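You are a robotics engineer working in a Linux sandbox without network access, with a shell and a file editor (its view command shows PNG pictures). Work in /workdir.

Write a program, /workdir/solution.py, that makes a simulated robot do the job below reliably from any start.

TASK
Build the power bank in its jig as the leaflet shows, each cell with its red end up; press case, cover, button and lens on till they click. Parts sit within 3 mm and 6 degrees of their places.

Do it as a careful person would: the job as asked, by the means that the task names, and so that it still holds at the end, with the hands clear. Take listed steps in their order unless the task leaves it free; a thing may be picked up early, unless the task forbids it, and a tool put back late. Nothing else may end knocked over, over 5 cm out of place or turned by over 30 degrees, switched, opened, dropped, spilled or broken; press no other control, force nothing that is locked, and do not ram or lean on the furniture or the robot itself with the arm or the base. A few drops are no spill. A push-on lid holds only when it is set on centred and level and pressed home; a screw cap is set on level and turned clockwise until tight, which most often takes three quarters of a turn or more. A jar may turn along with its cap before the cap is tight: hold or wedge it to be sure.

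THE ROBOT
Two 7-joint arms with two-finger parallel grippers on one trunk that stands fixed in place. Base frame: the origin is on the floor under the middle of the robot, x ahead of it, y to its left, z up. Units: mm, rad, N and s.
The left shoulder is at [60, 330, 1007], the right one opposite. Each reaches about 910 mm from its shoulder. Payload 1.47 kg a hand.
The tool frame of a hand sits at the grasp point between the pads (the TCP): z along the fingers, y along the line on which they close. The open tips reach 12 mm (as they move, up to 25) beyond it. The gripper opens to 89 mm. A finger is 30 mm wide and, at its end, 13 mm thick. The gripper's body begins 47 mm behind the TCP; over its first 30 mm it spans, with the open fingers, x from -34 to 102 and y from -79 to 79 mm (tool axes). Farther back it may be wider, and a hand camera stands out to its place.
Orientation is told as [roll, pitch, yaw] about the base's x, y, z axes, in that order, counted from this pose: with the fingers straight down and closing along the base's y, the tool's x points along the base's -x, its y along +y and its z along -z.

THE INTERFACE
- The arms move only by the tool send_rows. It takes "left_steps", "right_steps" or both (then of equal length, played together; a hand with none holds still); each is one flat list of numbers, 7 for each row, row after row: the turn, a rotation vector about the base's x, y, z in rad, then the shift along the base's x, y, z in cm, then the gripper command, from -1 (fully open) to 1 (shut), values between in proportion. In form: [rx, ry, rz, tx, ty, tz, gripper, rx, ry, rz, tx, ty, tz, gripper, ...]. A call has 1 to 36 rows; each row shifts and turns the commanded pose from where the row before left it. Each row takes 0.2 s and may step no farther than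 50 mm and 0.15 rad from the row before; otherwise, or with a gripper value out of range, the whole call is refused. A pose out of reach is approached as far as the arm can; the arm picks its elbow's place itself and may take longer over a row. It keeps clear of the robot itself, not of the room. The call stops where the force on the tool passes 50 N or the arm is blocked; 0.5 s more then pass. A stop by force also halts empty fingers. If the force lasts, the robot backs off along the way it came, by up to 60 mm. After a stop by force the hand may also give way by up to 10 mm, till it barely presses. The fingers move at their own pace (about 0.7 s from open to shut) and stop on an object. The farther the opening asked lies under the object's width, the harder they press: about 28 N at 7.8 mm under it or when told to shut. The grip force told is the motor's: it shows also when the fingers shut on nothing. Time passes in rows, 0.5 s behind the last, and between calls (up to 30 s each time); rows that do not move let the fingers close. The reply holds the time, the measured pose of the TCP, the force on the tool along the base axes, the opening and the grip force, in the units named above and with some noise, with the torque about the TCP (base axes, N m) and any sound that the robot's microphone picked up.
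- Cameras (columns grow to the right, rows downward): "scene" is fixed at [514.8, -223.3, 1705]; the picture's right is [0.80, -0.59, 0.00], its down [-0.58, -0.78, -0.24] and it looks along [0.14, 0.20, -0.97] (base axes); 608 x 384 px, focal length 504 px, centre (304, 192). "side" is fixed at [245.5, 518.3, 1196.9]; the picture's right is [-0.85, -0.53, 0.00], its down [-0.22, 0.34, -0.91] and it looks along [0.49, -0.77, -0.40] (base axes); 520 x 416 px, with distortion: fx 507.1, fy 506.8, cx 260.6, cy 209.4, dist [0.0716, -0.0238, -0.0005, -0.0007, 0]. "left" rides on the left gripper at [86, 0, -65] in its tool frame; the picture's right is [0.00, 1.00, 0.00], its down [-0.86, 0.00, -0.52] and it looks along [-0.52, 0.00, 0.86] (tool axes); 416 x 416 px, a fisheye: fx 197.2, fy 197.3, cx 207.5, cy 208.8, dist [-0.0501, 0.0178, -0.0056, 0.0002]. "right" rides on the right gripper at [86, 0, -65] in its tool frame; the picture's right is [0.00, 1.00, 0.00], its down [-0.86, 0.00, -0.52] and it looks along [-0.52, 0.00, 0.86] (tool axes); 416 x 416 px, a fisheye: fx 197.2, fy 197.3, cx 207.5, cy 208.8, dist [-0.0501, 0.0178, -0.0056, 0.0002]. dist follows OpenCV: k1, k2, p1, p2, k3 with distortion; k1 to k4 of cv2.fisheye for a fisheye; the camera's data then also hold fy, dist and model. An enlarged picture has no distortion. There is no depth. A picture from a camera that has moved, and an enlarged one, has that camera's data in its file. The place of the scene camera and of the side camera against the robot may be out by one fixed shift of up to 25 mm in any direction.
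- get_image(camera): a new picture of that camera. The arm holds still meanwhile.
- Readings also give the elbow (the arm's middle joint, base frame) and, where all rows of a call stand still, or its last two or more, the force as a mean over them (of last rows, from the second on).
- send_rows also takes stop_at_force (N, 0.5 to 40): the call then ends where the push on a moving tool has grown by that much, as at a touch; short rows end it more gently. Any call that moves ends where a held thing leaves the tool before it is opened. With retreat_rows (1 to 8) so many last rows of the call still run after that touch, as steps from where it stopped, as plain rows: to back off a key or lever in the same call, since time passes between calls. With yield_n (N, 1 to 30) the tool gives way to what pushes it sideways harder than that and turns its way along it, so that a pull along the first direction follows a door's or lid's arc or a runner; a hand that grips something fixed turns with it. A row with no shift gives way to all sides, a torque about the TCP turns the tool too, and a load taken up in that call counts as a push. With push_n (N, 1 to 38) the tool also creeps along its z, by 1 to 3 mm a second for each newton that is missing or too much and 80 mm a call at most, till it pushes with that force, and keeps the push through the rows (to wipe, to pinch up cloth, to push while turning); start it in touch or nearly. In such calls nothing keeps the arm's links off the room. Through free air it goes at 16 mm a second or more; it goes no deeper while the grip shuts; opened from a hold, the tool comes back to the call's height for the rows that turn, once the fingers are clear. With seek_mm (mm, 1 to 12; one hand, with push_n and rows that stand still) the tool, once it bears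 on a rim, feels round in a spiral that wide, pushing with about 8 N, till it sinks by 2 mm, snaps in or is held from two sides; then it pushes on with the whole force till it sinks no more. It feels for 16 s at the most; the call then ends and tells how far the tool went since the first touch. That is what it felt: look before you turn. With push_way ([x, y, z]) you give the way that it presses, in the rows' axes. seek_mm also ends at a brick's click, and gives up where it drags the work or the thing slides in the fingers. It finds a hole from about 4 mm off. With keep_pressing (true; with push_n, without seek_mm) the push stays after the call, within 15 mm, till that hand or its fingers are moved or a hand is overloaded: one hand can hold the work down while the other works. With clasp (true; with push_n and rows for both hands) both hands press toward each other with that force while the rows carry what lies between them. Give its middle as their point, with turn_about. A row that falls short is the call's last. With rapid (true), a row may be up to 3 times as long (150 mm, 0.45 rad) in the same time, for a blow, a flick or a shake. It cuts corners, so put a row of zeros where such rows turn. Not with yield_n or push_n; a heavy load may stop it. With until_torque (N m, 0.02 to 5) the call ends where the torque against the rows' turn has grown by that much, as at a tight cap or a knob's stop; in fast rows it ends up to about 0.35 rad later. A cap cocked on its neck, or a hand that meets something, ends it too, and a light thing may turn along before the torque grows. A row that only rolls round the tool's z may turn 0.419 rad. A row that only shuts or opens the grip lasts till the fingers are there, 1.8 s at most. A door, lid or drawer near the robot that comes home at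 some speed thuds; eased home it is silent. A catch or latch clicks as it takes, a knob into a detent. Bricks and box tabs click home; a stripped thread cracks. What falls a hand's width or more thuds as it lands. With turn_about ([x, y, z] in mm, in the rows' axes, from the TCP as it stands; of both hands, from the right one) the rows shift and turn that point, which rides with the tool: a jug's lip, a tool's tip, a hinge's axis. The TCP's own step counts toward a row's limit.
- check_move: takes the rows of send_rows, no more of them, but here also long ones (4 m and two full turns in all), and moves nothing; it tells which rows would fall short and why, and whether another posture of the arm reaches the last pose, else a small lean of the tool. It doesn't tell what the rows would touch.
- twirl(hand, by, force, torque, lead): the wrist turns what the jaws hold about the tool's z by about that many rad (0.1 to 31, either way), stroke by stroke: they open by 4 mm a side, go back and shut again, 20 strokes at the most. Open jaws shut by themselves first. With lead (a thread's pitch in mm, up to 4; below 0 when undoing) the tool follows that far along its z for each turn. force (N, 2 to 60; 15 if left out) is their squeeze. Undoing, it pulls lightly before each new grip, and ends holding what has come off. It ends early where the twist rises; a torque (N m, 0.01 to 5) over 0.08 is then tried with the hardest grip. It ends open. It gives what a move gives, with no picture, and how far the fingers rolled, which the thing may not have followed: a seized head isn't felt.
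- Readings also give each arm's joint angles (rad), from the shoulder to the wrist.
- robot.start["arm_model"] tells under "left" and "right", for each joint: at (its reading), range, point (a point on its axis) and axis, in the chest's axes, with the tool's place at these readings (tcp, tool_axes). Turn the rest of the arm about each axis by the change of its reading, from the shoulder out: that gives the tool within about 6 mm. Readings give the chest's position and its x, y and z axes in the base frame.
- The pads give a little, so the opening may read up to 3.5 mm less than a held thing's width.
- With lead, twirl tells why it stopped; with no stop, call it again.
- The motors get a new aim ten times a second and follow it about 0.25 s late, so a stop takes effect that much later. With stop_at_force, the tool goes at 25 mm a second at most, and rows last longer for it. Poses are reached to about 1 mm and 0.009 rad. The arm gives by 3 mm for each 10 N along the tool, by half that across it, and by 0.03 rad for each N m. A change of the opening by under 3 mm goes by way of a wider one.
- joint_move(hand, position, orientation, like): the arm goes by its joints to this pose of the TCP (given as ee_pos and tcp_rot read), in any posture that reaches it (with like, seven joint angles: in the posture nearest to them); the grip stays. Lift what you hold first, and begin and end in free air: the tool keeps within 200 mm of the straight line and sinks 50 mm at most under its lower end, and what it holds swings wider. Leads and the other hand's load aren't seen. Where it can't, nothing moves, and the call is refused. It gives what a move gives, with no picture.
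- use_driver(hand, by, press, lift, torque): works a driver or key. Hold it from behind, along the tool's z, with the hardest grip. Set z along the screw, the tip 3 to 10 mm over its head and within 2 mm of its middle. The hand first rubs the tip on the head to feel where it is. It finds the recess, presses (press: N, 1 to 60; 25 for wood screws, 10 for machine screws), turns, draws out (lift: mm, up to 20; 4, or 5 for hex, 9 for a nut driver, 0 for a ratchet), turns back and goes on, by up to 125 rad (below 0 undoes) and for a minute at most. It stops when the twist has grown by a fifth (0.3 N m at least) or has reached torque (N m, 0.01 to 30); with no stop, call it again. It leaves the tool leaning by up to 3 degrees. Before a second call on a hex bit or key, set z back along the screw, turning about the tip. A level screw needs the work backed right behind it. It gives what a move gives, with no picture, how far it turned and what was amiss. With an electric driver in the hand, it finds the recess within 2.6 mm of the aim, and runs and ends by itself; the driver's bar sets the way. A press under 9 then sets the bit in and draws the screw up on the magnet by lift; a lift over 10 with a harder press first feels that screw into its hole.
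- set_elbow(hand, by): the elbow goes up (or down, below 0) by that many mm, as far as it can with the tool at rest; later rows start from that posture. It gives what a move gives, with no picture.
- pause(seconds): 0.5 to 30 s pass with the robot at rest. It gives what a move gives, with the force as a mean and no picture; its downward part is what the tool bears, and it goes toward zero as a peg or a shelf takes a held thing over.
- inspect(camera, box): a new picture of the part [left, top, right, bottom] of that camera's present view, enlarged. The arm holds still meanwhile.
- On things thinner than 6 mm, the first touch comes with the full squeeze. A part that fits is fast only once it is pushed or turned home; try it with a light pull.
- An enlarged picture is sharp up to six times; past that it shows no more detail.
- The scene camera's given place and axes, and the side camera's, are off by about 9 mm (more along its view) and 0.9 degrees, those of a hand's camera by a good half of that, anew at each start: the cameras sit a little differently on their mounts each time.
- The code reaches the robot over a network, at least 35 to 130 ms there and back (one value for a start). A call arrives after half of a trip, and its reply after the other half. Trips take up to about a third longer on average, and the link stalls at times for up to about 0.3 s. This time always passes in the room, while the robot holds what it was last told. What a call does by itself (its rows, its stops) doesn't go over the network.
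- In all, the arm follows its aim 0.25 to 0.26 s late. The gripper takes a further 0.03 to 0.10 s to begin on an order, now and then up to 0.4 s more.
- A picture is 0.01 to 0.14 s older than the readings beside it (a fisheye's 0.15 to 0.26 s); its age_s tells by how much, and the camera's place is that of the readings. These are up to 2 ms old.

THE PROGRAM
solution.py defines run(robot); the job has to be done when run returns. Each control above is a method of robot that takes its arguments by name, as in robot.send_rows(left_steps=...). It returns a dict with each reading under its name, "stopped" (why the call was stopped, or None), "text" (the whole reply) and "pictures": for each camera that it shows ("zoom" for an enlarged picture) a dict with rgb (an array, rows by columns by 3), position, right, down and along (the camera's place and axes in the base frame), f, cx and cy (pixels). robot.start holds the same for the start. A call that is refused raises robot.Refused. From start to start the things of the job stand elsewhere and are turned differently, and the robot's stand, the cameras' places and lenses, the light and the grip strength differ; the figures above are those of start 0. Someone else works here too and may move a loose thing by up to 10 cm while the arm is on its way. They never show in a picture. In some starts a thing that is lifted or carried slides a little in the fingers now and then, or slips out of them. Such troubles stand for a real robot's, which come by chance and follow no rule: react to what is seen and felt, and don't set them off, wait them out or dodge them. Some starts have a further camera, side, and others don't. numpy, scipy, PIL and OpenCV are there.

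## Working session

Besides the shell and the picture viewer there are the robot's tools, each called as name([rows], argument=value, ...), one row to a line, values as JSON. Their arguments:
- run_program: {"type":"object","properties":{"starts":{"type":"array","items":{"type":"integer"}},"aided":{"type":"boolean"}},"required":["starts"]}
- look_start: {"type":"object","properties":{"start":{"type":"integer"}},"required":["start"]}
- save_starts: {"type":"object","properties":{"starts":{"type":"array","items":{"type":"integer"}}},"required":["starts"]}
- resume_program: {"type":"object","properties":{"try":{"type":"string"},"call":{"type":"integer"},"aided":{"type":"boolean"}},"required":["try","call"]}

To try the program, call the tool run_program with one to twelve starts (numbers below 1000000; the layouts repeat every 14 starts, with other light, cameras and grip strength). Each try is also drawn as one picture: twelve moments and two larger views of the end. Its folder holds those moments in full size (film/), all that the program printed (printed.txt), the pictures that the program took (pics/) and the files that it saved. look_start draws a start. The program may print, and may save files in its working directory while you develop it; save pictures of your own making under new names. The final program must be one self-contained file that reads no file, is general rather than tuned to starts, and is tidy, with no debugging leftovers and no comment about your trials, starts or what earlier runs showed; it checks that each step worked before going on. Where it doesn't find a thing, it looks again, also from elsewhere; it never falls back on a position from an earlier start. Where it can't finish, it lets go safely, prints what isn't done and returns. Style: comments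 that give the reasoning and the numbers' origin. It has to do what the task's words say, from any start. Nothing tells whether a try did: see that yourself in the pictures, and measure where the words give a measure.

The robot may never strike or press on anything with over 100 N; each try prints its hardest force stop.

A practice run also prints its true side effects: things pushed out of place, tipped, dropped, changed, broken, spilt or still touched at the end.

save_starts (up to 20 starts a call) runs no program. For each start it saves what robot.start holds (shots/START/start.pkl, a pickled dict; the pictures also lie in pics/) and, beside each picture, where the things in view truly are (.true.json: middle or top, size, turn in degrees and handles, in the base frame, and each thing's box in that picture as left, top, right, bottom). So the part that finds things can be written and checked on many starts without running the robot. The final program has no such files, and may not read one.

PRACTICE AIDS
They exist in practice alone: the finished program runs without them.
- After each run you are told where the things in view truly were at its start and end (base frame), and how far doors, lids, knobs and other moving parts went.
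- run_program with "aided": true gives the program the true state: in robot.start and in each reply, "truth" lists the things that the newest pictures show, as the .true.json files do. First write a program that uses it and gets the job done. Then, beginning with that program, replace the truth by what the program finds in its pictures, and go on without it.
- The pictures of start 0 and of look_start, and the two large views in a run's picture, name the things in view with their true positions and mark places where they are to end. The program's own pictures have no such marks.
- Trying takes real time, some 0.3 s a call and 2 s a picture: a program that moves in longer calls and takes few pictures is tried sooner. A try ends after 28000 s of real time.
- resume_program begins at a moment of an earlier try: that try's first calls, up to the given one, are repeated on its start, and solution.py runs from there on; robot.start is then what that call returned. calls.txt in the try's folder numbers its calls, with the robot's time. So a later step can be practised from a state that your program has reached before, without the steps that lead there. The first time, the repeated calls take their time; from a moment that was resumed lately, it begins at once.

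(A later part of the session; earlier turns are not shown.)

```bash
cd /workdir && cat src/40_bench.py
```

```text
# --------------------------------------------------------------------------------------- bench

class Thing:
    """A part of some `kind`, and where it was last seen. One that is `astray` has left its first place, and
    may lie at any height and slant; `shape` is then how it looks from above."""

    def __init__(self, shape, T):
        self.kind = self.shape = shape
        self.pose, self.first, self.astray, self.bad_grips, self.pushes = T, T[:3, 3], False, [], 0

    @property
    def place(self):
        return self.pose[:3, 3]

    @property
    def looks(self):
        return [self.kind, FALLEN[self.kind]] if self.kind in FALLEN else [self.kind]

    @property
    def block(self):
        """What it hides from a camera, its own top aside."""
        half = self.shape.size[:2] / 2
        return self.pose, np.r_[-half, -100], np.r_[half, -3]

    def points(self, margin=0.0):
        half = self.shape.size[:2] / 2 + margin
        return carry(self.pose, corners((*-half, -min(self.shape.height, 12)), (*half, self.shape.rise)))

    def distance(self, points):
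        """How far the points are from it. The hand comes from above, so it reaches down to the mat."""
        local = carry(inverse(self.pose), points)
        return np.maximum(self.shape.body.distance(local[:, :2]), local[:, 2] - self.shape.rise)


def leeway(shape, astray=False):
    """How a part may lie, for `fit`. On the mat only the plates may be askew, and a cell is 3.5 mm lower
    there than in its rack."""
    if shape.round:
        return 6, 6, 3 if astray or shape is CELL else 0.5, 0.1, 0.1, 0.1
    return (6, 6, 5, 15, 8, 10) if astray or shape in PLATES else (6, 6, 0.3, 0.2, 0.2, 10)


def around(centre, half, height=0.0):
    return np.asarray(centre) + corners((-half, -half, -height), (half, half, 0))


class Bench:
    """Finds the parts and keeps track of them."""

    def __init__(self, robot):
        self.robot, self.sounds = robot, []
        self.right, self.left = self.arms = [Arm(robot, side, self.sounds) for side in ('right', 'left')]
        self.mat = 740.0     # a usual bench height, only till the cameras have measured it
        self.middle = None   # of the mat
        self.things = []     # what lies on the mat, or is in the way there
        self.built = []      # the parts in their places
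        self.vacant = []     # flat places on the mat from which parts were taken
        self.active = None

    # -- getting about

    def use(self, arm):
        """Only one arm is over the bench at a time."""
        if self.active not in (None, arm):
            self.park(self.active)
        self.active = arm
        if arm.wound_up():
            # Such a move may sink by 50 mm, and is done well above everything.
            arm.move(shift(z=70) @ self.over(arm, arm.aim))
            azimuth = arm.azimuth(self.middle)
            place = np.r_[arm.shoulder[:2] + 520 * unit(self.middle[:2] - arm.shoulder[:2]), self.mat + 210]
            arm.unwind(tool_pose(place, azimuth + np.clip(arm.heading() - azimuth, -100, 100)))

    def park(self, arm):
        place = np.r_[arm.shoulder[:2] + (340, 90 * arm.sign), self.mat + 230]
        self.travel(arm, tool_pose(place, arm.azimuth(place) + np.clip(wrap(arm.heading()), -100, 100)))

    def over(self, arm, T, load=()):
        """The pose raised till the hand and its load pass over everything. A load goes no higher than that;
        the empty hand stays above the 104 mm of the finished power bank, whatever has been found so far."""
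        hand = np.vstack([corners(*box) for box in hand_boxes(arm.grip)] + list(load))
        tops = [thing.points()[:, 2].max() for thing in self.things + self.built]
        height = max(tops + [self.mat + (0 if load else 104)]) + 10
        return shift(z=max(0.0, height - carry(T, hand)[:, 2].min())) @ T

    def travel(self, arm, target, load=(), pace=40.0):
        arm.move(self.over(arm, arm.aim, load), self.over(arm, target, load), target, pace=pace)

    def viewpoint(self, arm, spot, distance, heading=None, lean=None, aside=0.0):
        """A pose in reach whose camera is about `distance` from the spot and looks down on it as squarely
        as can be, with the hand turned as little as can be from `heading`."""
        azimuth = arm.azimuth(spot)
        heading = arm.heading() if heading is None else heading
        options = []
        for twist in (wrap(heading - azimuth), *range(-120, 121, 20)):
            for tilt in range(0, 50, 5) if lean is None else (lean,):
                # The camera looks 31 degrees toward the fingers, which hide what lies beyond about 35.
                for angle in np.radians((0, 10, 20)):
                    sight = (86 - distance * np.sin(angle), aside, distance * np.cos(angle) - 65)
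                    T = tool_pose(spot, azimuth + twist, lean_toward(azimuth, tilt)) @ shift(*-np.array(sight))
                    T = self.over(arm, T)
                    if abs(arm.bearing(T)[0] - arm.azimuth(T[:3, 3])) <= arm.TWIST:
                        slant = np.degrees(np.arccos(unit((T @ arm.mount)[:3, 3] - spot)[2]))
                        cost = slant + 0.6 * tilt - 1.1 * np.degrees(angle) + 0.4 * abs(azimuth + twist - heading)
                        options.append((cost + 20 * max(0.0, arm.stretch(T) - arm.LONGEST + 3), T))
        return min(options, key=lambda option: option[0])[1]

    def blocks(self):
        return [thing.block for thing in self.things + self.built if thing.place[2] > self.mat + 30 and thing.shape is not ROD]

    def picture(self, arm, points):
        view = arm.picture(points)
        view.blocks += self.blocks()
        return view

    def go_and_see(self, arm, points, distance, heading=None, lean=None, aside=0.0):
        self.use(arm)
        self.travel(arm, self.viewpoint(arm, np.mean(points, axis=0), distance, heading, lean, aside))
        return self.picture(arm, points)

    def all_round(self, arm, points, distance):
        """Pictures from three sides, which together tell heights."""
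        azimuth = arm.azimuth(np.mean(points, axis=0))
        way = 1 if arm.heading() < azimuth else -1
        return [self.go_and_see(arm, points, distance, azimuth + way * twist) for twist in (-110, 0, 110)]

    # -- the first look round

    def find_mat(self):
        """The pink mat's middle, from the scene camera; good to some 50 mm."""
        view = View(self.robot.start['pictures']['scene'])
        pink = likeness(tones(cv2.blur(view.rgb, (3, 3))), tones(MAT), 0.08, 0.7) > 0.4
        labels, count = ndimage.label(ndimage.binary_closing(ndimage.binary_opening(pink), iterations=4))
        if not count:
            return np.r_[self.right.shoulder[0] + 600, 0, self.mat]
        pixels = np.argwhere(labels == np.bincount(labels.ravel())[1:].argmax() + 1)[:, ::-1]
        return np.percentile(view.on_plane(pixels, self.mat), [2, 98], axis=0).mean(0)

    def find_cells(self, middle):
        best = []
        for step in ((0, 0), (0, -90), (0, 90), (-80, 0), (80, 0)):
            centre = middle + (*step, LIES[CELL])
            view = self.go_and_see(self.right, around(centre, 140), 290, self.right.azimuth(centre) + 90)
            found = [T[:3, 3] for score, T in search([view], CELL, shift(*centre), 170, count=8) if score > 0.5]
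            best = max(best, found, key=len)
            if len(best) == 8:
                break
        if len(best) < 4:
            raise Failure('the cells were not found')
        return np.array(best)

    def calibrate(self, arm, tops):
        """Calibrates a hand's camera on the cells, seen with the hand turned and leaned in several ways."""
        centre = tops.mean(0)
        azimuth, side = arm.azimuth(centre), -arm.sign
        points = np.vstack([around(top, 25) for top in tops])
        views = [self.go_and_see(arm, points, distance, azimuth + side * twist, lean, aside) for twist, distance, lean, aside in (
            (115, 170, None, 60), (90, 170, 35, -60), (30, 260, None, 0), (0, 160, 20, 70), (0, 160, 20, -70),
            (-50, 150, None, 0), (-90, 190, 35, 60), (-120, 170, None, -60))]
        return arm.calibrate(views, tops)

    def all(self, kind):
        return [thing for thing in self.things if thing.kind is kind]

    def on_mat(self, shape, place):
        """The plane of the shape's top when it lies at that place."""
        return shift(*place[:2], self.mat + LIES[shape])

    def scan(self, view, shapes, centre, reach):
        """Looks for each of the shapes in one picture and adds what it finds to the things. Parts are
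        alike in size, so the best matches get their places first. Gives the shapes not found."""
        found = []
        for shape in dict.fromkeys(shapes):
            for score, T in search([view], shape, self.on_mat(shape, centre), reach, count=12 if shape is CELL else 4):
                exact, quality = fit([view], shape, T, leeway(shape))
                if score > 0.42 and quality > 0.52 and score + 0.4 * quality > 0.72:
                    found.append((score + 0.4 * quality, Thing(shape, exact)))
        missing = list(shapes)
        for _, thing in best_first(found):
            taken = any(other.distance(np.array([[*thing.place[:2], self.mat]])) < 4 for other in self.things)
            if thing.kind in missing and not taken:
                self.things.append(thing)
                missing.remove(thing.kind)
        return missing

    def overviews(self):
        """Pictures of the whole mat, and then of its quarters from two sides, with the middle and reach of each."""
        quarters = [(self.middle + (x, y, 0), 130, 280, twist) for twist in (0, 100)
                    for x, y in ((-75, -120), (75, -120), (75, 120), (-75, 120))]
        for centre, reach, distance, twist in [(self.middle, 230, 390, 0)] + quarters:
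            centre = np.r_[centre[:2], self.mat]
            arm = self.nearer(centre) if reach < 200 else self.right
            yield self.go_and_see(arm, around(centre, reach), distance, arm.azimuth(centre) + twist), centre, reach

    def survey(self, shapes):
        for view, centre, reach in self.overviews():
            shapes = self.scan(view, shapes, centre, reach)
            if not shapes:
                return
        raise Failure('not found: ' + ', '.join(shape.name for shape in shapes))

    def nearer(self, place):
        return min(self.arms, key=lambda arm: norm(place - arm.shoulder))

    def first_look(self):
        self.middle = self.find_mat()
        self.park(self.left)
        tops = self.calibrate(self.right, self.find_cells(self.middle))
        tops = (tops + self.calibrate(self.left, tops)) / 2
        self.mat = np.median(tops[:, 2]) - LIES[CELL]
        self.things = [Thing(CELL, shift(*top)) for top in tops]
        self.survey([shape for shape in LIES if shape is not CELL] + [CELL] * (8 - len(tops)))
        tops = np.array([cell.place[:2] for cell in self.all(CELL)], np.float32)
        middle, (length, width), yaw = cv2.minAreaRect(tops)
        self.things += [Thing(COLLAR, shift(*top, self.mat + 18)) for top in tops]
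        self.things.append(Thing(RACK, level(*middle, self.mat + 4, yaw + 90 * (width > length))))
        self.things.append(Thing(BRACKETS, shift(z=12) @ self.all(JIG)[0].pose))

    # -- close looks

    def matches(self, views, thing, shape, plane, reach, yaws=None):
        """Like `search`, but without the matches that are other known parts."""
        loose = [other for other in self.things if other.kind in GRIPS and other.kind.round == shape.round]
        others = [other for other in loose + [other for other in self.built if other.kind in (shape, BUTTON)] if other is not thing]
        return [(score, T) for score, T in search(views, shape, plane, reach, yaws, 4, thing.astray and not shape.round)
                if all(gap(T, other.pose) > 40 or norm((T - other.pose)[:2, 3]) > 9 for other in others)]

    def measure(self, thing, views, reach=0.0, least=0.5):
        """Takes the thing's pose from the pictures, if they show it within `reach` of where it was, and
        with at least that share of its edges."""
        shape = thing.shape
        guess = start = thing.pose
        if not thing.astray:
            guess = self.on_mat(shape, thing.place) @ turn('z', yaw_of(thing.pose))
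        if reach:
            found = self.matches(views, thing, shape, guess, reach, (0,) if shape.round else np.arange(-15, 16, 7.5))
            if not found or found[0][0] < 0.35:
                return False
            guess = start = found[0][1]
        exact, quality = fit(views, shape, guess, leeway(shape, thing.astray), start=start)
        if quality > least:
            thing.pose = exact
        return quality > least

    def locate(self, thing):
        """Measures a part from above; if it has gone, finds it again. Gives the pictures."""
        if not thing.astray:
            view = self.go_and_see(self.nearer(thing.place), thing.points(14), 170)
            # A spacer that has moved still shows 70 % of its edges one row of holes off.
            if self.measure(thing, [view], reach=12, least=0.5 if thing.shape.round else 0.76):
                return [view]
        thing.astray, tried = True, []
        self.things.remove(thing)
        try:
            for spot in itertools.chain([thing.place], [top.place for top in self.built[-1:]], self.glimpses(thing)):
                if all(norm((spot - other)[:2]) > 40 for other in tried):
                    tried.append(spot)
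                    if views := self.track_down(thing, spot):
                        return views
        finally:
            self.things.append(thing)
        raise Failure(f'the {thing.kind.name} was not found')

    def glimpses(self, thing):
        """Places on the mat where the pictures show something like the part."""
        for view, centre, reach in self.overviews():
            if thing.kind is CELL:
                labels, _ = ndimage.label(ndimage.binary_opening(teal_map(view, self.mat) > 0, iterations=2))
                areas = np.bincount(labels.ravel()) * (gap(view.camera, shift(*centre)) / view.f) ** 2
                for label in np.argsort(-areas)[1:3]:
                    spot = view.on_plane(np.argwhere(labels == label).mean(0)[::-1], self.mat + 25)[0]
                    if areas[label] > 80 and abs(spot - centre).max() < reach + 30:
                        yield spot
            else:
                found = [match for shape in thing.looks
                         for match in self.matches([view], thing, shape, shift(*centre + (0, 0, shape.height + 5)), reach)]
                yield from (T[:3, 3] for score, T in best_first(found)[:3] if score > 0.25)

    def track_down(self, thing, spot):
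        """Seeks the part at any height near the spot, then makes sure of it from close by. Gives those pictures."""
        spot = np.r_[spot[:2], self.mat]
        views = self.all_round(self.nearer(spot), around(spot + (0, 0, 70), 85, 70), 200)
        if not self.examine(thing, views, spot, 60, range(2, 116, 7)):
            return None
        views = self.all_round(self.nearer(thing.place), thing.points(28), 170)
        return views if self.examine(thing, views, thing.place, 26, (-5, 0, 5)) else None

    def examine(self, thing, views, spot, reach, heights):
        """Takes from the pictures the pose of a part within `reach` of the spot, at about one of those heights over it."""
        if thing.kind is CELL:
            score, middle, way = find_cell(views, np.r_[spot[:2], self.mat])
            print('  rod %.2f' % score, middle - (0, 0, self.mat), way)  # DEV
            if score > 0.35 and way[2] < 0.985:
                middle[2] = max(middle[2], self.mat + 32.5 * abs(way[2]) + 9.15 * norm(way[:2]))  # no part is in the mat
                side = unit(np.cross((0, 0, 1), way))
                thing.shape, thing.pose = ROD, pose(middle, np.c_[way, side, np.cross(way, side)])
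                return True
            # Among others of its kind, an upright cell may show nothing but its top.
            spot, heights = np.r_[spot[:2], self.mat], (65, 68.5, 72, 78.6, 84, 92, 100)
        found = [(score, T, shape) for shape in thing.looks for z in heights
                 for score, T in self.matches(views, thing, shape, shift(*spot + (0, 0, z)), reach)[:2]]
        tried, best = [], 0.95
        for score, T, shape in best_first(found):
            if score < (0.35 if shape.round else 0.2) or len(tried) == 4 or best > score + 1:
                break
            if all(other is not shape or norm((T - there)[:2, 3]) > 12 for other, there in tried):
                tried.append((shape, T))
                if not shape.round:
                    score, T = climb(views, shape, score, T)
                # Only the part itself has its edges where all three pictures want them.
                T, quality = fit(views, shape, T, leeway(shape, True))
                print('  examine', 'front' if shape is thing.kind else 'FALLEN', '%.2f %.2f' % (score, quality), show(T), 'views', [view.id for view in views])  # DEV
                if quality > 0.55 and score + quality > best:
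                    thing.shape, thing.pose, best = shape, T, score + quality
        return best > 0.95

    def review(self):
        """Looks at all the loose parts again."""
        for thing in [thing for thing in self.things if thing.kind in GRIPS and not thing.astray]:
            self.locate(thing)

    def clearance(self, T, grip, things):
        """How near the hand at that pose comes to the things, or its body to the mat, open or shut."""
        hand = np.vstack([hand_points(round(grip.open)), hand_points(round(grip.width))])
        points = carry(T, hand)
        body = points[hand[:, 2] < -20, 2].min() - self.mat - 8
        points = points[points[:, 2] < self.mat + 115]
        return min([body if body > 1 else -np.inf] + [thing.distance(points).min() for thing in things if len(points)])
```

```bash
cd /workdir && cat src/50_handling.py src/60_job.py
```

```text
# ------------------------------------------------------------------------------------ handling

class Seat:
    """Where a part belongs. It first meets its guides `entry` mm over that pose. The finger tips must
    stay above the height `floor`, and clear of the things `beside` it."""

    on_work = True

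    def __init__(self, shape, T, entry, floor=0.0, beside=()):
        self.shape, self.pose, self.entry, self.floor, self.beside = shape, T, entry, floor, list(beside)
        self.poses = [T @ turn('z', yaw) for yaw in range(0, 360, max(shape.period, 30))]

    def bears(self, thing):
        """Whether the part lies on the work, in or near its place."""
        return self.on_work and norm(thing.place[:2] - self.pose[:2, 3]) < 15 and thing.place[2] > self.pose[2, 3] - 3

    def release(self, place, grip):
        """How far over its seat the part must be let go, with the tool at `place` when it is seated."""
        return max(self.floor + 0.8 - lowest(place, grip.width), grip.early)

    def holds(self, thing):
        """Whether the part sits in its place, with some margin to the task's 6 degrees."""
        twist = 0.0 if self.shape.round else wrap(yaw_of(thing.pose) - yaw_of(self.pose), self.shape.period)
        return thing.shape is self.shape and gap(thing.pose, self.pose) < 3 and np.hypot(twist, tilt_of(thing.pose)) < 4


class Rest(Seat):
    """Poses on the mat, in any of which a part may be laid down for a new hold."""

    on_work = False

    def __init__(self, poses, mat):
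        self.poses, self.entry, self.floor = poses, 0.0, mat - 0.8


class Hold:
    """A part in a hand, or about to be, on its way from `start` to `goal`. `pose` is the part's in the tool's frame."""

    def __init__(self, arm, thing, grip, start, goal):
        self.arm, self.thing, self.grip, self.start, self.goal = arm, thing, grip, start, goal
        self.pose = inverse(grip.pose)

    def tool_for(self, T):
        return T @ inverse(self.pose)

    def load(self):
        return [carry(self.pose, self.thing.shape.box)]

    def firm(self):
        return self.arm.squeeze > 2 and max(self.grip.shut + 1.2, self.grip.width - 3.5) < self.arm.opening < self.grip.width + 3


class Handler(Bench):
    """Picks parts up and sets them down."""

    holding = None

    def clicked(self):
        """A catch snaps as it takes, and pops if it comes off again."""
        return self.sounds[-1] in ('snap', 'click')

    def plan(self, thing, seat, start=None):
        """The easiest hold that is in reach and clear of the other things at both ends. With `start`, as if
        the part lay there."""
        others = [other for other in self.things if other is not thing]
        if start is not None:
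            thing = Thing(thing.shape, start)
        at_pick = at_seat = others + self.built
        floor = self.mat - 1
        if seat.on_work:
            at_seat = [other for other in others if other.kind not in (JIG, BRACKETS)] + seat.beside
            if seat.bears(thing):
                at_pick, floor = at_seat, seat.floor - 1
        # The things are taken as plain blocks, larger than they are. For a part that has fallen among
        # them, the fingers may try what seems a little too tight: they feel their way.
        tightest = -7 if thing.astray else 1
        starts = [thing.pose @ turn('x', roll) for roll in either_way((0, 20, 45, 70, 90) if thing.shape is ROD else (0,))]
        picks = []
        for grip, start in itertools.product(GRIPS[thing.shape], starts):
            pick = start @ grip.pose
            if pick[2, 2] < -0.45 and lowest(pick, grip.width) >= floor:
                alike = sum(gap(bad.pose, grip.pose) < 12 and bad.heading == grip.heading for bad in thing.bad_grips)
                picks += [(grip.cost + 0.3 * tilt_of(pick) + 40 * alike + 0.5 * max(0.0, arm.stretch(pick) - 625)
                           + 8 * (arm is not self.active), arm, grip, start, pick) for arm in self.arms]
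        best = (np.inf, None)
        for cost, arm, grip, start, pick in sorted(picks, key=lambda option: option[0]):
            if cost > best[0]:
                break
            places = [(goal, goal @ grip.pose) for goal in seat.poses if (goal @ grip.pose)[2, 2] < -0.3]
            if not (places and arm.reaches(pick) and arm.reaches(shift(z=35) @ pick)):
                continue
            room = self.clearance(pick, grip, at_pick)
            cost += 6 * max(0.0, 6 - room) + 25 * self.hidden(thing, arm, shift(z=grip.depth + 12) @ pick)
            if room < tightest or cost > best[0]:
                continue
            heading = arm.bearing(pick)[0]
            for goal, place in places:
                total = cost + 0.1 * abs(heading - arm.bearing(place)[0])
                if total < best[0] and arm.reaches(place) and arm.reaches(shift(z=seat.entry + 20) @ place):
                    room = self.clearance(shift(z=max(0.0, seat.release(place, grip))) @ place, grip, at_seat)
                    total += 6 * max(0.0, 6 - room)
                    if room > 1 and total < best[0]:
                        best = (total, Hold(arm, thing, grip, start, goal))
        return best[1]

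    def hidden(self, thing, arm, T):
        """Whether other things hide much of the part from the hand's camera, with the tool at that pose."""
        return in_sight((T @ arm.mount)[:3, 3], carry(thing.pose, thing.shape.points[::5]), self.blocks()).mean() < 0.6

    def descend(self, arm, target):
        """Goes to a pose near the mat; among the things, which may have been moved, it feels its way."""
        safe = shift(z=max(0.0, self.mat + 80 - lowest(target, arm.grip))) @ target
        self.travel(arm, safe)
        if gap(safe, target) > 0 and not arm.move(target, pace=5, force=6):
            arm.move(self.over(arm, arm.aim), pace=10)
            self.review()
            raise Miss('something was in the way of the hand')

    def pick(self, hold, views, recheck):
        arm, thing, grip = hold.arm, hold.thing, hold.grip
        self.use(arm)
        arm.grip, thing.pose = grip.open, hold.start
        # The hand comes from above, or into a lying case from the side. With the tool `clear` short of its goal,
        # the tips are level with the part.
        out = thing.pose[:3, :3] @ grip.face[:3, 2] if thing.shape is FLAT_CASE else np.array([0, 0, 1.0])
        clear = grip.depth + thing.shape.rise - grip.at[2] + 25 * np.sin(np.radians(tilt_of(thing.pose))) * thing.astray
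        self.descend(arm, shift(*out * (clear + 12)) @ thing.pose @ grip.pose)
        if thing.shape is thing.kind and not self.hidden(thing, arm, arm.tool):
            close_view = self.picture(arm, thing.points(8))
            if not self.measure(thing, [close_view]) or gap(hold.start, thing.pose) > 3:
                thing.pose = hold.start
                if recheck:
                    raise Miss(f'the {thing.shape.name} is not where it was seen')
            elif views:
                self.measure(thing, views + [close_view])
        target = thing.pose @ grip.pose
        thing.bad_grips.append(grip)  # till it has proved good
        # The tips come down in an arc as they close. Where they must graze the mat, or sit in a slot, they
        # feel for it first; then they rise by a little less than the arc, so that they end in touch.
        arc = (tip_reach(grip.width) - tip_reach(grip.open)) * -(out @ target[:3, 2])
        feel = grip.feel or lowest(target, grip.width) < self.mat + 1.2
        if not arm.settle(shift(*out * (clear + 2)) @ target):
            raise Miss('something was in the way of the hand')
        if not arm.move(shift(z=-arc - 2 if feel else 0) @ target, pace=0.8 if feel else 2, force=2.5 if feel else 3.5):
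            if grip.depth - arc - out @ (arm.tool - target)[:3, 3] < (0.7 if grip.depth > 2 else -0.5):
                raise Miss(f'a finger landed before it got round the {thing.shape.name}')
            arm.move(shift(*out * max(0.0, arc - 0.5)) @ arm.aim)
        arm.set_opening(grip.shut)
        print('  closed', arm.opening, arm.squeeze, arm.force, 'off', (arm.tool - target)[:3, 3])  # DEV
        hold.pose = inverse(arm.tool) @ thing.pose
        if not hold.firm():
            raise Miss(f'the fingers did not get the {thing.shape.name}')
        self.holding, thing.bad_grips = hold, []
        if thing.kind in (GREY, BLACK, CASE):
            self.vacant.append(thing.first[:2])
        arm.move(shift(z=25 if thing.shape is CELL else 12) @ arm.aim, pace=5)

    def look_in_hand(self, hold):
        """Measures how the part sits in the fingers; it may have slid or tipped on the way."""
        arm, shape = hold.arm, hold.thing.shape
        view = self.picture(arm, Thing(shape, arm.tool @ hold.pose).points(12))
        if not hold.firm():
            raise Miss(f'the {shape.name} slipped out of the fingers')
        # For a round part one picture can't tell a slide along the pads from one up or down them, which is
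        # the way that its weight and the closing fingers move it. Its x is turned along the pads for that.
        along = turn('z', hold.grip.heading if shape.round else 0)
        guess = view.tool @ hold.pose @ along
        give = (0.25, 3, 3, 0.1, 0.1, 0.1) if shape.round else (4, 4, 2, 8, 8, 6)
        exact, quality = fit([view], shape, guess, give)
        if quality < 0.7:
            pivot = view.tool @ shift(z=tip_reach(hold.grip.width) - hold.grip.depth / 2)
            for sink, tip in itertools.product((0, 3, 6, -3), (0,) if shape.round else (0, -7, 7, -14, 14)):
                moved = shift(z=-sink) @ pivot @ turn('y', tip) @ inverse(pivot) @ guess
                T, share = fit([view], shape, moved, give)
                if share > quality + 0.1:
                    exact, quality = T, share
        d = six_of(inverse(guess) @ exact); print('  in hand q %.2f' % quality, d[:3], np.degrees(d[3:]), arm.opening, arm.squeeze)  # DEV
        if quality > 0.4:
            hold.pose = inverse(view.tool) @ exact @ inverse(along)

    def set_down(self, hold, seat):
        """Lowers the part into its guides as far as the fingers can go. If it meets an edge, it is lifted,
        looked at and tried again, a little to one side after the first times. Tells whether it went in."""
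        arm, edge = hold.arm, seat.entry
        snaps = seat.shape in PRESSES
        self.travel(arm, shift(z=edge + 16) @ hold.tool_for(hold.goal), hold.load(), pace=30)
        for aside in [(0, 0)] * 2 + [(0.9, 0), (-0.9, 0), (0, 0.9), (0, -0.9), *itertools.product((1.2, -1.2), repeat=2)]:
            self.look_in_hand(hold)
            place = hold.tool_for(shift(*aside) @ hold.goal)
            release = seat.release(place, hold.grip)
            free = arm.settle(shift(z=max(edge + 2, release)) @ place)
            # The first 4 mm decide, and go slowly so that a touch is a light one. The catches take some 5 N.
            for height, pace, force in ((edge - 4, 1, 7 if snaps else 3.5), (release, 2 if edge < 30 else 4, 7)):
                height = max(height, release)
                if free and (arm.aim - place)[2, 3] > height + 0.5 and not (snaps and self.clicked()):
                    free = arm.move(shift(z=height) @ place, pace=pace, force=force)
            height = (arm.tool - place)[2, 3]
            print('  set', aside, 'release %.1f' % release, 'at', (arm.tool - place)[:3, 3], arm.force, free)  # DEV
            if free and norm(arm.force) < 2.5 or height < max(release + 1.5, min(2.6, seat.entry - 1)) or snaps and self.clicked():
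                return True
            edge = max(height, min(seat.entry, 10))
            arm.move(shift(z=edge + 6) @ place, pace=5)
        return False

    def let_go(self):
        """Opens the fingers and takes them off the part."""
        hold, self.holding = self.holding, None
        arm, thing = hold.arm, hold.thing
        thing.pose, thing.astray = arm.tool @ hold.pose, True
        arm.set_opening(hold.grip.open)
        arm.move(shift(z=hold.grip.depth + 12) @ arm.aim, pace=5)

    def lay_down(self, hold, T):
        """Lowers the part at that pose till it bears on something, and lets go."""
        self.travel(hold.arm, shift(z=18) @ hold.tool_for(T), hold.load(), pace=30)
        if not hold.firm():
            raise Miss(f'the {hold.thing.shape.name} slipped out of the fingers')
        hold.arm.move(shift(z=-10) @ hold.tool_for(T), pace=1.5, force=2.5)
        self.let_go()

    def rests(self, thing, attitudes=(np.eye(4),), drops=(0,)):
        """Poses for the part on the mat, or one of the `drops` over it, at the places from which the spacers and
        the case were taken, or else at its own."""
        others = [other for other in self.things + self.built if other is not thing]
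        places = {tuple(place) for place in self.vacant or [thing.first[:2]]}
        poses = []
        for attitude in attitudes:
            box = carry(attitude, thing.shape.box)
            low, high = box.min(0), box.max(0)
            footprint = np.pad(grid(*(high - low)[:2] / 2 + 3, 4).reshape(-1, 2), ((0, 0), (0, 1)))
            for place, yaw in itertools.product(places, range(0, 360, 30)):
                T = level(*place, self.mat, yaw)
                if all(other.distance(carry(T, footprint)).min() > 0 for other in others):
                    poses += [T @ shift(*-(low + high)[:2] / 2, drop - low[2]) @ attitude for drop in drops]
        return poses

    def press(self, thing, forces):
        """Presses the part down with each of the forces in turn, till it clicks."""
        arm, heard = self.right, len(self.sounds)
        self.use(arm)
        grip = min(PRESSES[thing.shape], key=lambda grip: abs(arm.bearing(thing.pose @ grip.pose)[0] - arm.azimuth(thing.place)))
        target, arm.grip = level(*thing.place, yaw_of(thing.pose)) @ grip.pose, grip.open
        self.travel(arm, shift(z=grip.depth + 18) @ target)
        arm.settle(shift(z=grip.depth + 5) @ target)
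        if grip.width:
            if not arm.move(target, pace=2, force=3.5):
                raise Miss(f'a finger landed on the {thing.shape.name}')
            arm.set_opening(grip.shut)
        for force in forces:
            if len(self.sounds) == heard:  # the arm gives by 9 mm under 30 N
                arm.move(shift(z=-13) @ target, pace=1, force=force)
                print('  press', force, (arm.tool - target)[:3, 3], arm.force)  # DEV
        arm.set_opening(grip.open)
        arm.move(shift(z=grip.depth + 15) @ target, pace=5)

    def flatten(self, thing):
        """Pushes a plate that lies askew, with an edge on the mat, back up onto its 7 mm ribs, if a finger gets at it."""
        tilt, half = np.radians(tilt_of(thing.pose)), thing.shape.size[:2] / 2
        slope = thing.pose[2, :2]
        axis = int(abs(slope[1]) > abs(slope[0]))
        frame = level(*thing.place[:2], self.mat, yaw_of(thing.pose)) @ turn('z', 90 * axis + (0 if slope[axis] > 0 else 180))
        # The rib's edge is 7 / sin(tilt) from the plate's; the plate's middle is to end 10 mm past it.
        stroke = np.clip(7 / np.sin(tilt) - half[axis] + 10, 10, 30)
        others = [other for other in self.things + self.built if other is not thing]
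        options = []
        for grip, arm in itertools.product(grips(ACROSS + ALONG, 0, 1.6, 0, room=0), self.arms):
            tips = carry(grip.pose, hand_points(0))
            start = frame @ shift(-half[axis] * np.cos(tilt) - tips[tips[:, 2] < 3, 0].max() - 3, 0, 1.6) @ grip.pose
            end = shift(*frame[:3, 0] * (stroke + 3)) @ start
            if arm.reaches(start) and arm.reaches(end) and arm.reaches(shift(z=35) @ start):
                room = min(self.clearance(T, grip, others) for T in (start, end))
                if room > 1:  # the flat of a finger pushes straighter than its edge
                    options.append((grip.cost - 15 * abs(grip.pose[0, 1]) + 6 * max(0.0, 6 - room), arm, start, end))
        if not options:
            return False
        _, arm, start, end = min(options, key=lambda option: option[0])
        self.use(arm)
        arm.grip = 0.0
        self.descend(arm, shift(z=4) @ start)
        arm.move(shift(z=-3) @ start, pace=0.8, force=2.5)
        print('  flatten: touch', (arm.tool - start)[:3, 3], arm.force, 'stroke', stroke)  # DEV
        arm.move(shift(*(end - start)[:3, 3]) @ arm.aim, pace=2.5, force=8)
        print('  flatten: end', (arm.tool - end)[:3, 3], arm.force)  # DEV
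        thing.pose, thing.pushes = shift(*frame[:3, 0] * stroke) @ thing.pose, thing.pushes + 1
        arm.move(shift(*frame[:3, 0] * -3) @ arm.aim, shift(*frame[:2, 0] * -3, 20) @ arm.aim, pace=5)
        return True

# ----------------------------------------------------------------------------------------- job

class Builder(Handler):
    """Takes the leaflet's steps in their order."""

    holes = ()  # the cells' places, once the spacer is in

    def install(self, seat):
        """Puts a part in its place, and gives its pose as seen there afterwards."""
        thing = min(self.all(seat.shape), key=lambda thing: norm(thing.place - self.right.shoulder))
        self.sounds.append(seat.shape.name)  # what was heard before was another part's
        mark(self, seat)  # DEV
        missed = False
        for _ in range(14):
            try:
                seen_at = thing.pose
                # The cells were measured for the calibration.
                views = self.locate(thing) if thing.shape is not CELL or thing.astray or missed else []
                if thing.astray and thing.shape is CELL and thing.place[2] > self.mat + 75 and self.in_spacer(thing):
                    return self.done(thing)
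                # If a part that a close look missed is seen in the same place again, it was the look that failed.
                there = seat.holds(thing) or self.bring(thing, seat, views, not missed or gap(seen_at, thing.pose) > 2)
                if there and self.pressed_home(thing, seat):
                    return self.done(thing)
            except Miss as miss:
                print(f'{miss}; trying again')
                missed = True
                self.recover(seat)
        raise Failure(f'the {seat.shape.name} could not be put in')

    def done(self, thing):
        self.things.remove(thing)
        self.built.append(thing)
        return level(*thing.place, yaw_of(thing.pose))

    def in_spacer(self, cell):
        """Whether the cell stands in any of the spacer's holes; they are all alike."""
        return any(gap(cell.pose, hole) < 3 for hole in self.holes)

    def bring(self, thing, seat, views, recheck):
        """Takes the part to its seat and tells whether it sits there. If it doesn't lie right for that,
        it is only laid better."""
        goal = seat
        if thing.shape in RIGHTING:
            goal = Rest(self.rests(thing, RIGHTING[thing.shape], (0, 20) if thing.shape in BACKS.values() else (0,)), self.mat)
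        hold = self.plan(thing, goal)
        askew = thing.shape in PLATES and norm(thing.place - thing.first) < 25 and tilt_of(thing.pose) > 3
        if askew and (not hold or hold.grip.depth < 2) and thing.pushes < 2 and self.flatten(thing):
            return False
        if not hold:  # by way of a place from which it can be taken on
            goal = Rest([T for T in self.rests(thing) if self.plan(thing, goal, T)], self.mat)
            hold = self.plan(thing, goal)
        if not hold:
            raise Failure(f'no hand gets at the {thing.kind.name}')
        print('  plan', type(goal).__name__, hold.arm.side, 'cost', hold.grip.cost, 'w', hold.grip.width, 'depth', hold.grip.depth, 'pitch', hold.grip.pitch, 'at', hold.grip.at, 'tilt %.0f' % tilt_of(hold.start @ hold.grip.pose), show(hold.start), '->', show(hold.goal))  # DEV
        self.pick(hold, views, recheck)
        if goal is not seat:
            self.lay_down(hold, hold.goal)
            return False
        if not self.set_down(hold, seat):
            raise Miss(f'the {thing.kind.name} would not go into its place')
        self.let_go()
        return self.sits(thing, seat)

    def put_back(self, hold):
        """Sets a part down where it came from or, if it had fallen there, at a free place."""
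        arm, thing = hold.arm, hold.thing
        hold.goal = hold.start
        if thing.shape is CELL and self.set_down(hold, Seat(CELL, hold.start, 14)):  # into its holder
            return self.let_go()
        free = [T for T in (self.rests(thing) if thing.astray else ()) if arm.reaches(hold.tool_for(T)) and self.clearance(
            hold.tool_for(T), hold.grip, [other for other in self.things + self.built if other is not thing]) > 1]
        return self.lay_down(hold, min(free, key=lambda T: abs(wrap(yaw_of(T) - yaw_of(hold.start))), default=hold.start))

    def recover(self, seat=None):
        """Empties the hand and takes it up."""
        arm, hold = self.active, self.holding
        try:
            if hold and hold.firm():
                self.put_back(hold)
        except Miss:
            if hold.firm():  # then it goes straight down on whatever is there
                arm.move(shift(z=self.mat - arm.aim[2, 3]) @ arm.aim, pace=4, force=3.5)
        if self.holding:  # it is sought first on the work, if the hand has got that far, or else where it was
            self.holding, hold.thing.astray = None, True
            if seat and norm((arm.tool - seat.pose)[:2, 3]) < 70:
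                hold.thing.pose = seat.pose
        arm.set_opening(min(WIDE_OPEN, max(arm.grip, arm.opening + 5)))
        arm.move(self.over(arm, arm.aim), pace=15)

    def pressed_home(self, thing, seat):
        """Whether a part with catches has clicked; it is pressed if need be."""
        if thing.shape not in PRESSES or self.clicked():
            return True
        self.press(thing, (7, 13, 20, 30))
        return self.sits(thing, seat) and self.clicked()

    def sits(self, thing, seat):
        """Looks whether the part is in its place."""
        arm, shape, left_at = self.active, thing.shape, thing.pose
        thing.pose = goal = min(seat.poses, key=lambda T: abs(wrap(yaw_of(T) - yaw_of(left_at))))
        close = shape is CELL and gap(arm.tool, goal) < 60  # from over a cell's place the camera sees it well
        view = self.picture(arm, thing.points(14)) if close else self.go_and_see(arm, thing.points(12), 150)
        found = self.measure(thing, [view], reach=4 if shape.round else 0)
        off = six_of(inverse(goal) @ thing.pose); print('  check', found, off[:3], np.degrees(off[3:]), 'z over mat %.1f' % (thing.place[2] - self.mat))  # DEV
        if not (found and seat.holds(thing)):
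            thing.pose = goal
            return False
        # At its known height the picture tells its place more exactly.
        rest = level(*thing.place[:2], goal[2, 3], yaw_of(thing.pose))
        thing.pose = fit([view], shape, rest, (3, 3, 0.2, 0.3, 0.3, 0.1 if shape.round else 4))[0]
        print('   at', show(thing.pose), (thing.pose - goal)[:3, 3])  # DEV
        return True

    def fill(self, spacer):
        """Stands the cells in the spacer. Gives the middle and direction of their red ends."""
        self.holes = [spacer @ shift(*at, 43.2) for at in CELL_PLACES]
        while free := [hole for hole in self.holes if all(gap(hole, thing.pose) > 5 for thing in self.built)]:
            self.install(Seat(CELL, free[0], 22, self.mat + 79))
        views = self.all_round(self.active, np.vstack([around(T[:3, 3], 16) for T in self.holes]), 150)
        cells = [min(self.built, key=lambda thing: gap(hole, thing.pose)) for hole in self.holes]
        for cell, hole in zip(cells, self.holes):
            if not self.measure(cell, views, reach=4) or gap(cell.pose, hole) > 3.5:
                raise Failure('a cell does not stand in its place')
        tops = np.array([cell.place for cell in cells])
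        along = np.array(CELL_PLACES)[:, 0] @ tops
        return level(*tops.mean(0), np.degrees(np.arctan2(along[1], along[0])))

    def upright(self, T, height):
        """The level pose at that height over the mat. The leaflet is drawn from the robot's side, with the
        ports to the left: a part's x points to the right."""
        return level(*T[:2, 3], self.mat + height, wrap(yaw_of(T) + 90, 180) - 90)

    def steps(self):
        """Each part is set by the one under it, as seen in its place. The heights come from the parts' sizes."""
        jig, rim = self.all(JIG)[0], self.mat + 19.6  # of the tray, which lies in the jig already
        self.locate(jig)
        self.install(Seat(BLUE, self.upright(jig.pose, 13.2), 8.2, rim))
        grey = self.upright(self.install(Seat(GREY, self.upright(jig.pose, 35.4), 6.4, rim)), 35.4)
        pins = self.upright(self.install(Seat(BLACK, self.upright(self.fill(grey), 79.4), 10.2)), 79.4)
        for shape, height in ((RED, 1.8), (YELLOW, 3.6), (BOARD, 5.4)):
            self.install(Seat(shape, pins @ shift(z=height), 10.8 - height, pins[2, 3]))
        case = self.install(Seat(CASE, pins @ shift(z=14.8), 59.5))  # the black spacer is its tightest fit
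        cover = self.upright(self.install(Seat(COVER, self.upright(case, 96.6), 4)), 96.6)
        for shape, at in ((BUTTON, BUTTON_PLACE), (LENS, LENS_PLACE)):  # each has a 3 mm stem under its head
            top = level(*carry(cover, (*at, LIES[shape] - 3)))
            self.install(Seat(shape, top, 3, cover[2, 3] - 1.6, [thing for thing in self.built if thing.kind is BUTTON]))
        if 'pop' in self.sounds:  # there is no telling whose catch that was
            for thing in self.built[-3:]:
                self.press(thing, (20,))

    def withdraw(self):
        """Sets down what the hand holds, and takes it clear of the work."""
        if self.active:
            self.recover()
            self.park(self.active)


def run(robot):
    robot = Spy(robot)  # DEV
    builder = Builder(robot)
    try:
        builder.first_look()
        builder.steps()
        print('The power bank is built.')
    except (Failure, robot.Refused) as trouble:
        traceback.print_exc()  # DEV
        done = [thing.shape for thing in builder.built]
        left = [shape.name for shape in GRIPS if shape in LIES and done.count(shape) < (8 if shape is CELL else 1)]
        print(f'Stopped: {trouble}. Not done: {", ".join(left)}.')
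    try:
        builder.withdraw()
    except (Failure, robot.Refused) as trouble:
        print(f'The hand could not be taken clear: {trouble}.')
```

```bash
cd /workdir && cat sv.py st.py vt.py harness.py build.sh drop1.py; ls runs/031_start19 runs/031_start26 | head -80
```

```text
# sv.py run cols ids/tags... : sheet of views -> /tmp/a.png
from vt import *
V=load(sys.argv[1]); sel=[]
for a in sys.argv[3:]:
    if a.lstrip('-').isdigit(): sel.append(V[int(a)])
    elif ':' in a: i,j=a.split(':'); sel+=V[int(i) if i else None:int(j) if j else None]
    else: sel+=[v for v in V if v.tag.startswith(a)]
sheet([img(v) for v in sel],int(sys.argv[2]))
# offline access to the saved states
import sys, io, base64
sys.argv=sys.argv
src=open('/workdir/solution.py').read() if False else ''.join(open(f).read() for f in sorted(__import__('glob').glob('/workdir/src/*.py')))+open('/workdir/harness.py').read()
exec(src)
fit=_fit
print=builtins.print
import vt
def state(run,n):
    class R: start={}; Refused=Exception
    return restore(R(), base64.b64encode(open(vt.rundir(run)+'/state_%02d.pkl'%n,'rb').read()))
def views(run):
    out=[]
    for w in vt.load(run):
        v=View.__new__(View); v.__dict__.update(w.__dict__); out.append(v)
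        if 'blocks' not in v.__dict__: v.blocks=[(v.tool,*box) for box in finger_boxes(v.opening)]
    return out
def old_state(run,n):
    b=state(run,n); b.__class__=Builder; b.__dict__.setdefault('vacant',[])
    for t in b.things+b.built:
        t.__dict__.setdefault('kind',t.shape); t.__dict__.setdefault('astray',False); t.__dict__.setdefault('bad_grips',[]); t.__dict__.setdefault('first',t.place)
    return b
from lib import *
import pickle, time, json, sys
from PIL import Image, ImageDraw
np.set_printoptions(precision=2,suppress=True,linewidth=170)
def overlay(view,shape,T,span=1.0,k=2,gamma=0.7):
    im=Image.fromarray((255*(np.clip(view.rgb*view.gains,0,255)/255)**gamma).astype(np.uint8)); im=im.resize((im.width*k,im.height*k),Image.BICUBIC); d=ImageDraw.Draw(im)
    e=find_edges(view,shape,T,span)
    if e:
        P,px,ac,w=e; m=view.project(carry(T,P)); miss=((m-px)*ac).sum(1)
        for a,b,ww,mm in zip((m+.5)*k-.5,(px+.5)*k-.5,w,miss):
            c=(0,255,0) if ww>0.25 and abs(mm)<0.25 else (255,255,0) if ww>0.25 and abs(mm)<0.5 else (255,0,255) if ww>0.25 else (0,200,255)
            d.ellipse([a[0]-1,a[1]-1,a[0]+1,a[1]+1],fill=c)
            if ww>0.25: d.line([*a,*b],fill=c)
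    return im
def sheet(ims,cols,out='/tmp/a.png',size=None):
    if size: ims=[i.resize((size,int(size*i.height/i.width)),Image.LANCZOS) for i in ims]
    w=max(i.width for i in ims); h=max(i.height for i in ims); W=Image.new('RGB',(w*cols,h*((len(ims)+cols-1)//cols)))
    for j,i in enumerate(ims): W.paste(i,((j%cols)*w,(j//cols)*h))
    W.save(out)
def show(T):
    e=Rotation.from_matrix(T[:3,:3]).as_euler('xyz',degrees=True); return '%.2f %.2f %.2f | r%.1f p%.1f y%.2f'%(*T[:3,3],*e)
def rundir(run):
    import glob
    a=str(run).split('.'); return sorted(glob.glob(f'runs/{int(a[0]):03d}_'+(f'start{a[1]}' if len(a)>1 else '*'))+(glob.glob(f'runs/{int(a[0]):03d}_start{a[1]}_*') if len(a)>1 else []))[0]
def fits(run):
    out=[]
    with open(rundir(run)+'/fits.pkl','rb') as f:
        while True:
            try: out.append(pickle.load(f))
            except EOFError: return out
def load(run):
    import glob
    d=rundir(run); out=[]
    for name in sorted(glob.glob(d+'/views*.pkl')):
      with open(name,'rb') as f:
        while True:
            try: l=pickle.load(f)
            except EOFError: break
            v=View.__new__(View); v.__dict__.update(l); v.rgb=l['rgb'].astype(np.float32); out.append(v)
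    return out
def img(v,gamma=0.8,text=True):
    im=Image.fromarray((255*(v.rgb/255)**gamma).astype(np.uint8))
    if text: ImageDraw.Draw(im).text((3,3),f'{v.id} {v.tag} {v.side[0]} c{v.call}',fill=(0,255,255))
    return im

# ======================= DEV HARNESS =======================
import pickle, time, os, traceback
np.set_printoptions(precision=2, suppress=True, linewidth=170)
LOG = []
import builtins
def print(*a, **k):
    if 'file' in k: return builtins.print(*a, **k)
    with open('log.txt', 'a') as f: builtins.print(*a, file=f)
    if str(a[0]).startswith(('The ', 'Stopped', 'the ', 'a ', 'some')): builtins.print(*a)
def show(T):
    e = Rotation.from_matrix((T @ turn('y', 0.01))[:3, :3]).as_euler('xyz', degrees=True); return '%.2f %.2f %.2f|r%.1f p%.1f y%.1f' % (*T[:3, 3], *e)
TAG = ['']
NCALL = [0]
_picture = Bench.picture
def _pic(self, arm, points):
    v = _picture(self, arm, points)
    v.id = len(LOG)
    LOG.append(dict(id=v.id, tag=TAG[0], side=arm.side, rgb=v.rgb.astype(np.uint8), camera=v.camera, f=v.f, centre=v.centre, tool=v.tool,
                    opening=arm.opening, gains=v.gains, time=arm.reply['time'], call=NCALL[0], blocks=v.blocks))
    with open('views_%03d.pkl' % (v.id // 50), 'ab') as f: pickle.dump(LOG[-1], f)
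    LOG[-1] = None
    return v
Bench.picture = _pic
class Spy:
    def __init__(s, r): s.r = r; s.start = r.start; s.Refused = r.Refused
    def __getattr__(s, k):
        f = getattr(s.r, k)
        def g(**kw):
            NCALL[0] += 1
            r = f(**kw)
            n = ' / '.join(l for l in note(r).split(' / ') if 'as much as was asked' not in l)
            if k != 'inspect' and n.strip(): print('   [call %d t=%s %s]' % (NCALL[0], r.get('time'), k), n[:300], {kk: r[kk] for kk in r if not kk.startswith(('left', 'right', 'chest', 'time', 'text', 'stopped', 'pictures', 'truth'))})
            return r
        return g
_move = Arm.move
def note(r): return ' / '.join(l for l in r['text'].split('\n') if not l.startswith(('left_', 'right_', 'chest', 'time')) and 'joints allow' not in l)
def _mv(self, *t, **kw):
    try: return _move(self, *t, **kw)
    finally:
        e = self.tool[:3, 3] - t[-1][:3, 3]
        with open('moves.txt', 'a') as f:
            print(NCALL[0], self.reply['time'], self.side, 'to', t[-1][:3, 3], 'err', e, 'rot %.2f' % np.degrees(norm(six_of(inverse(t[-1]) @ self.tool)[3:])), 'w', self.opening, 'F', self.force, 'str %.0f' % self.stretch(t[-1]), 'q', self.reply[self.side + '_joint angles'], kw, (self.reply['stopped'] or '')[:70], file=f)
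Arm.move = _mv
def truth(robot, name):
    return [t for t in robot.start.get('truth', []) if t['name'] == name]
import base64, zlib
SHAPES = {k: v for k, v in globals().items() if isinstance(v, Shape)}
class _P(pickle.Pickler):
    def persistent_id(s, o):
        if isinstance(o, Shape): return [k for k, v in SHAPES.items() if v is o][0]
        if isinstance(o, Spy): return 'ROBOT'
        if isinstance(o, type) and o.__name__ in globals() and globals()[o.__name__] is o and o.__module__ == Arm.__module__: return 'C:' + o.__name__
def save(b, name):
    for a in b.arms: a.reply = {k: v for k, v in a.reply.items() if k not in ('pictures', 'arm_model', 'truth')}
    with open('state_%s.pkl' % name, 'wb') as f: _P(f).dump(b)
    print('### state', name, 'after call', NCALL[0], 't', max(a.reply['time'] for a in b.arms))
def restore(robot, blob):
    import io
    spy = Spy(robot)
    class U(pickle.Unpickler):
        def persistent_load(s, k): return spy if k == 'ROBOT' else globals()[k[2:]] if k.startswith('C:') else SHAPES[k]
    return U(io.BytesIO(base64.b64decode(blob))).load()
_fit = fit
def fit(views, shape, guess, leeway, **kw):
    T, q = _fit(views, shape, guess, leeway, **kw)
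    if not (shape is CELL and tuple(leeway[:3]) == (3, 3, 0.2)):
        with open('fits.pkl', 'ab') as f: pickle.dump(dict(views=[v.id for v in views], shape=[k for k, v in SHAPES.items() if v is shape][0], guess=guess, leeway=leeway, kw=kw, T=T, q=q), f)
    return T, q
def mark(b, seat):
    TAG[0] = seat.shape.name; n = len(b.built)
    b.seat = seat
    for a in b.arms: a.reply = {k: v for k, v in a.reply.items() if k not in ('pictures', 'arm_model', 'truth')}
    with open('state_%02d.pkl' % n, 'wb') as f: _P(f).dump(b)
    print('== %d %s  call %d t %.0f view %d' % (n, seat.shape.name, NCALL[0], max(a.reply['time'] for a in b.arms), len(LOG)))
DROPS = {}
_send = Arm.send
def _snd(self, poses, **options):
    b = BUILDER[0] if BUILDER else None
    n = len(b.built) if b else -1
    if b and b.holding and n in DROPS and len(poses) > 6 and not options and gap(poses[0], poses[-1]) > 40:
        k = max(1, int(DROPS.pop(n) * (len(poses) - 2)))
        shut = float(np.clip(1 - 2 * self.grip / WIDE_OPEN, -1, 1)); wide = float(np.clip(1 - 2 * (b.holding.grip.width + 5) / WIDE_OPEN, -1, 1))
        poses = (poses + [poses[-1]] * 5)[:min(k + 6, 37)]
        rows = []
        for i, (p, q) in enumerate(zip(poses, poses[1:])):
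            rows += [*Rotation.from_matrix(q[:3, :3] @ p[:3, :3].T).as_rotvec(), *(q - p)[:3, 3] / 10, wide if k <= i < k + 3 else shut]
        self.read(self.robot.send_rows(**{self.side + '_steps': [float(v) for v in rows]}))
        self.reply['stopped'] = 'INJECTED DROP of %s at row %d, %s' % (b.holding.thing.kind.name, k, poses[k][:3, 3].round())
        return
    _send(self, poses, **options)
Arm.send = _snd
BUILDER = []
_steps = Builder.steps
def _st(self):
    BUILDER.append(self)
    rng = np.random.default_rng(int(abs(self.things[0].place[0]) * 1000))
    plans = globals().get('DROP_P', [{}])
    for n, p in plans[rng.integers(len(plans))].items():
        if rng.random() < p: DROPS[n] = rng.random()
    print('drops', DROPS)
    _steps(self)
Builder.steps = _st
#!/bin/bash
# build.sh            -> clean solution.py (DEV lines stripped)
# build.sh dev        -> whole job with the dev harness
# build.sh file [pkl] -> library + harness + file (+ STATE blob)
cd /workdir
cat src/*.py | grep -v '# DEV$' > lib.py
if [ -z "$1" ]; then cp lib.py solution.py
elif [ "$1" = dev ]; then cat src/*.py harness.py > solution.py
else cat src/*.py harness.py "$1" > solution.py; fi
if [ -n "$2" ]; then echo "STATE = '$(base64 -w0 $2)'" >> solution.py; fi
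python3 -c "import ast;ast.parse(open('solution.py').read());ast.parse(open('lib.py').read())"
DROP_P = [{0: .8, 1: .6, 2: .3, 4: .3, 6: .3, 8: .3, 9: .3, 10: .6}, {11: .5, 12: .4, 13: .6, 14: .5, 15: .5}, {14: .3, 15: .5, 16: .8, 17: .8}]
runs/031_start19:
calls.txt
film
film.png
fits.pkl
log.txt
moves.txt
pics
printed.txt
solution.py
state_00.pkl
views_000.pkl

runs/031_start26:
calls.txt
film
film.png
fits.pkl
log.txt
moves.txt
pics
printed.txt
solution.py
state_00.pkl
views_000.pkl
```

```bash
cd /workdir && python3 sv.py 31.19 4 21 22 23 26 27 28 36 37 38 41 42 43
```

```text
(no output)
```

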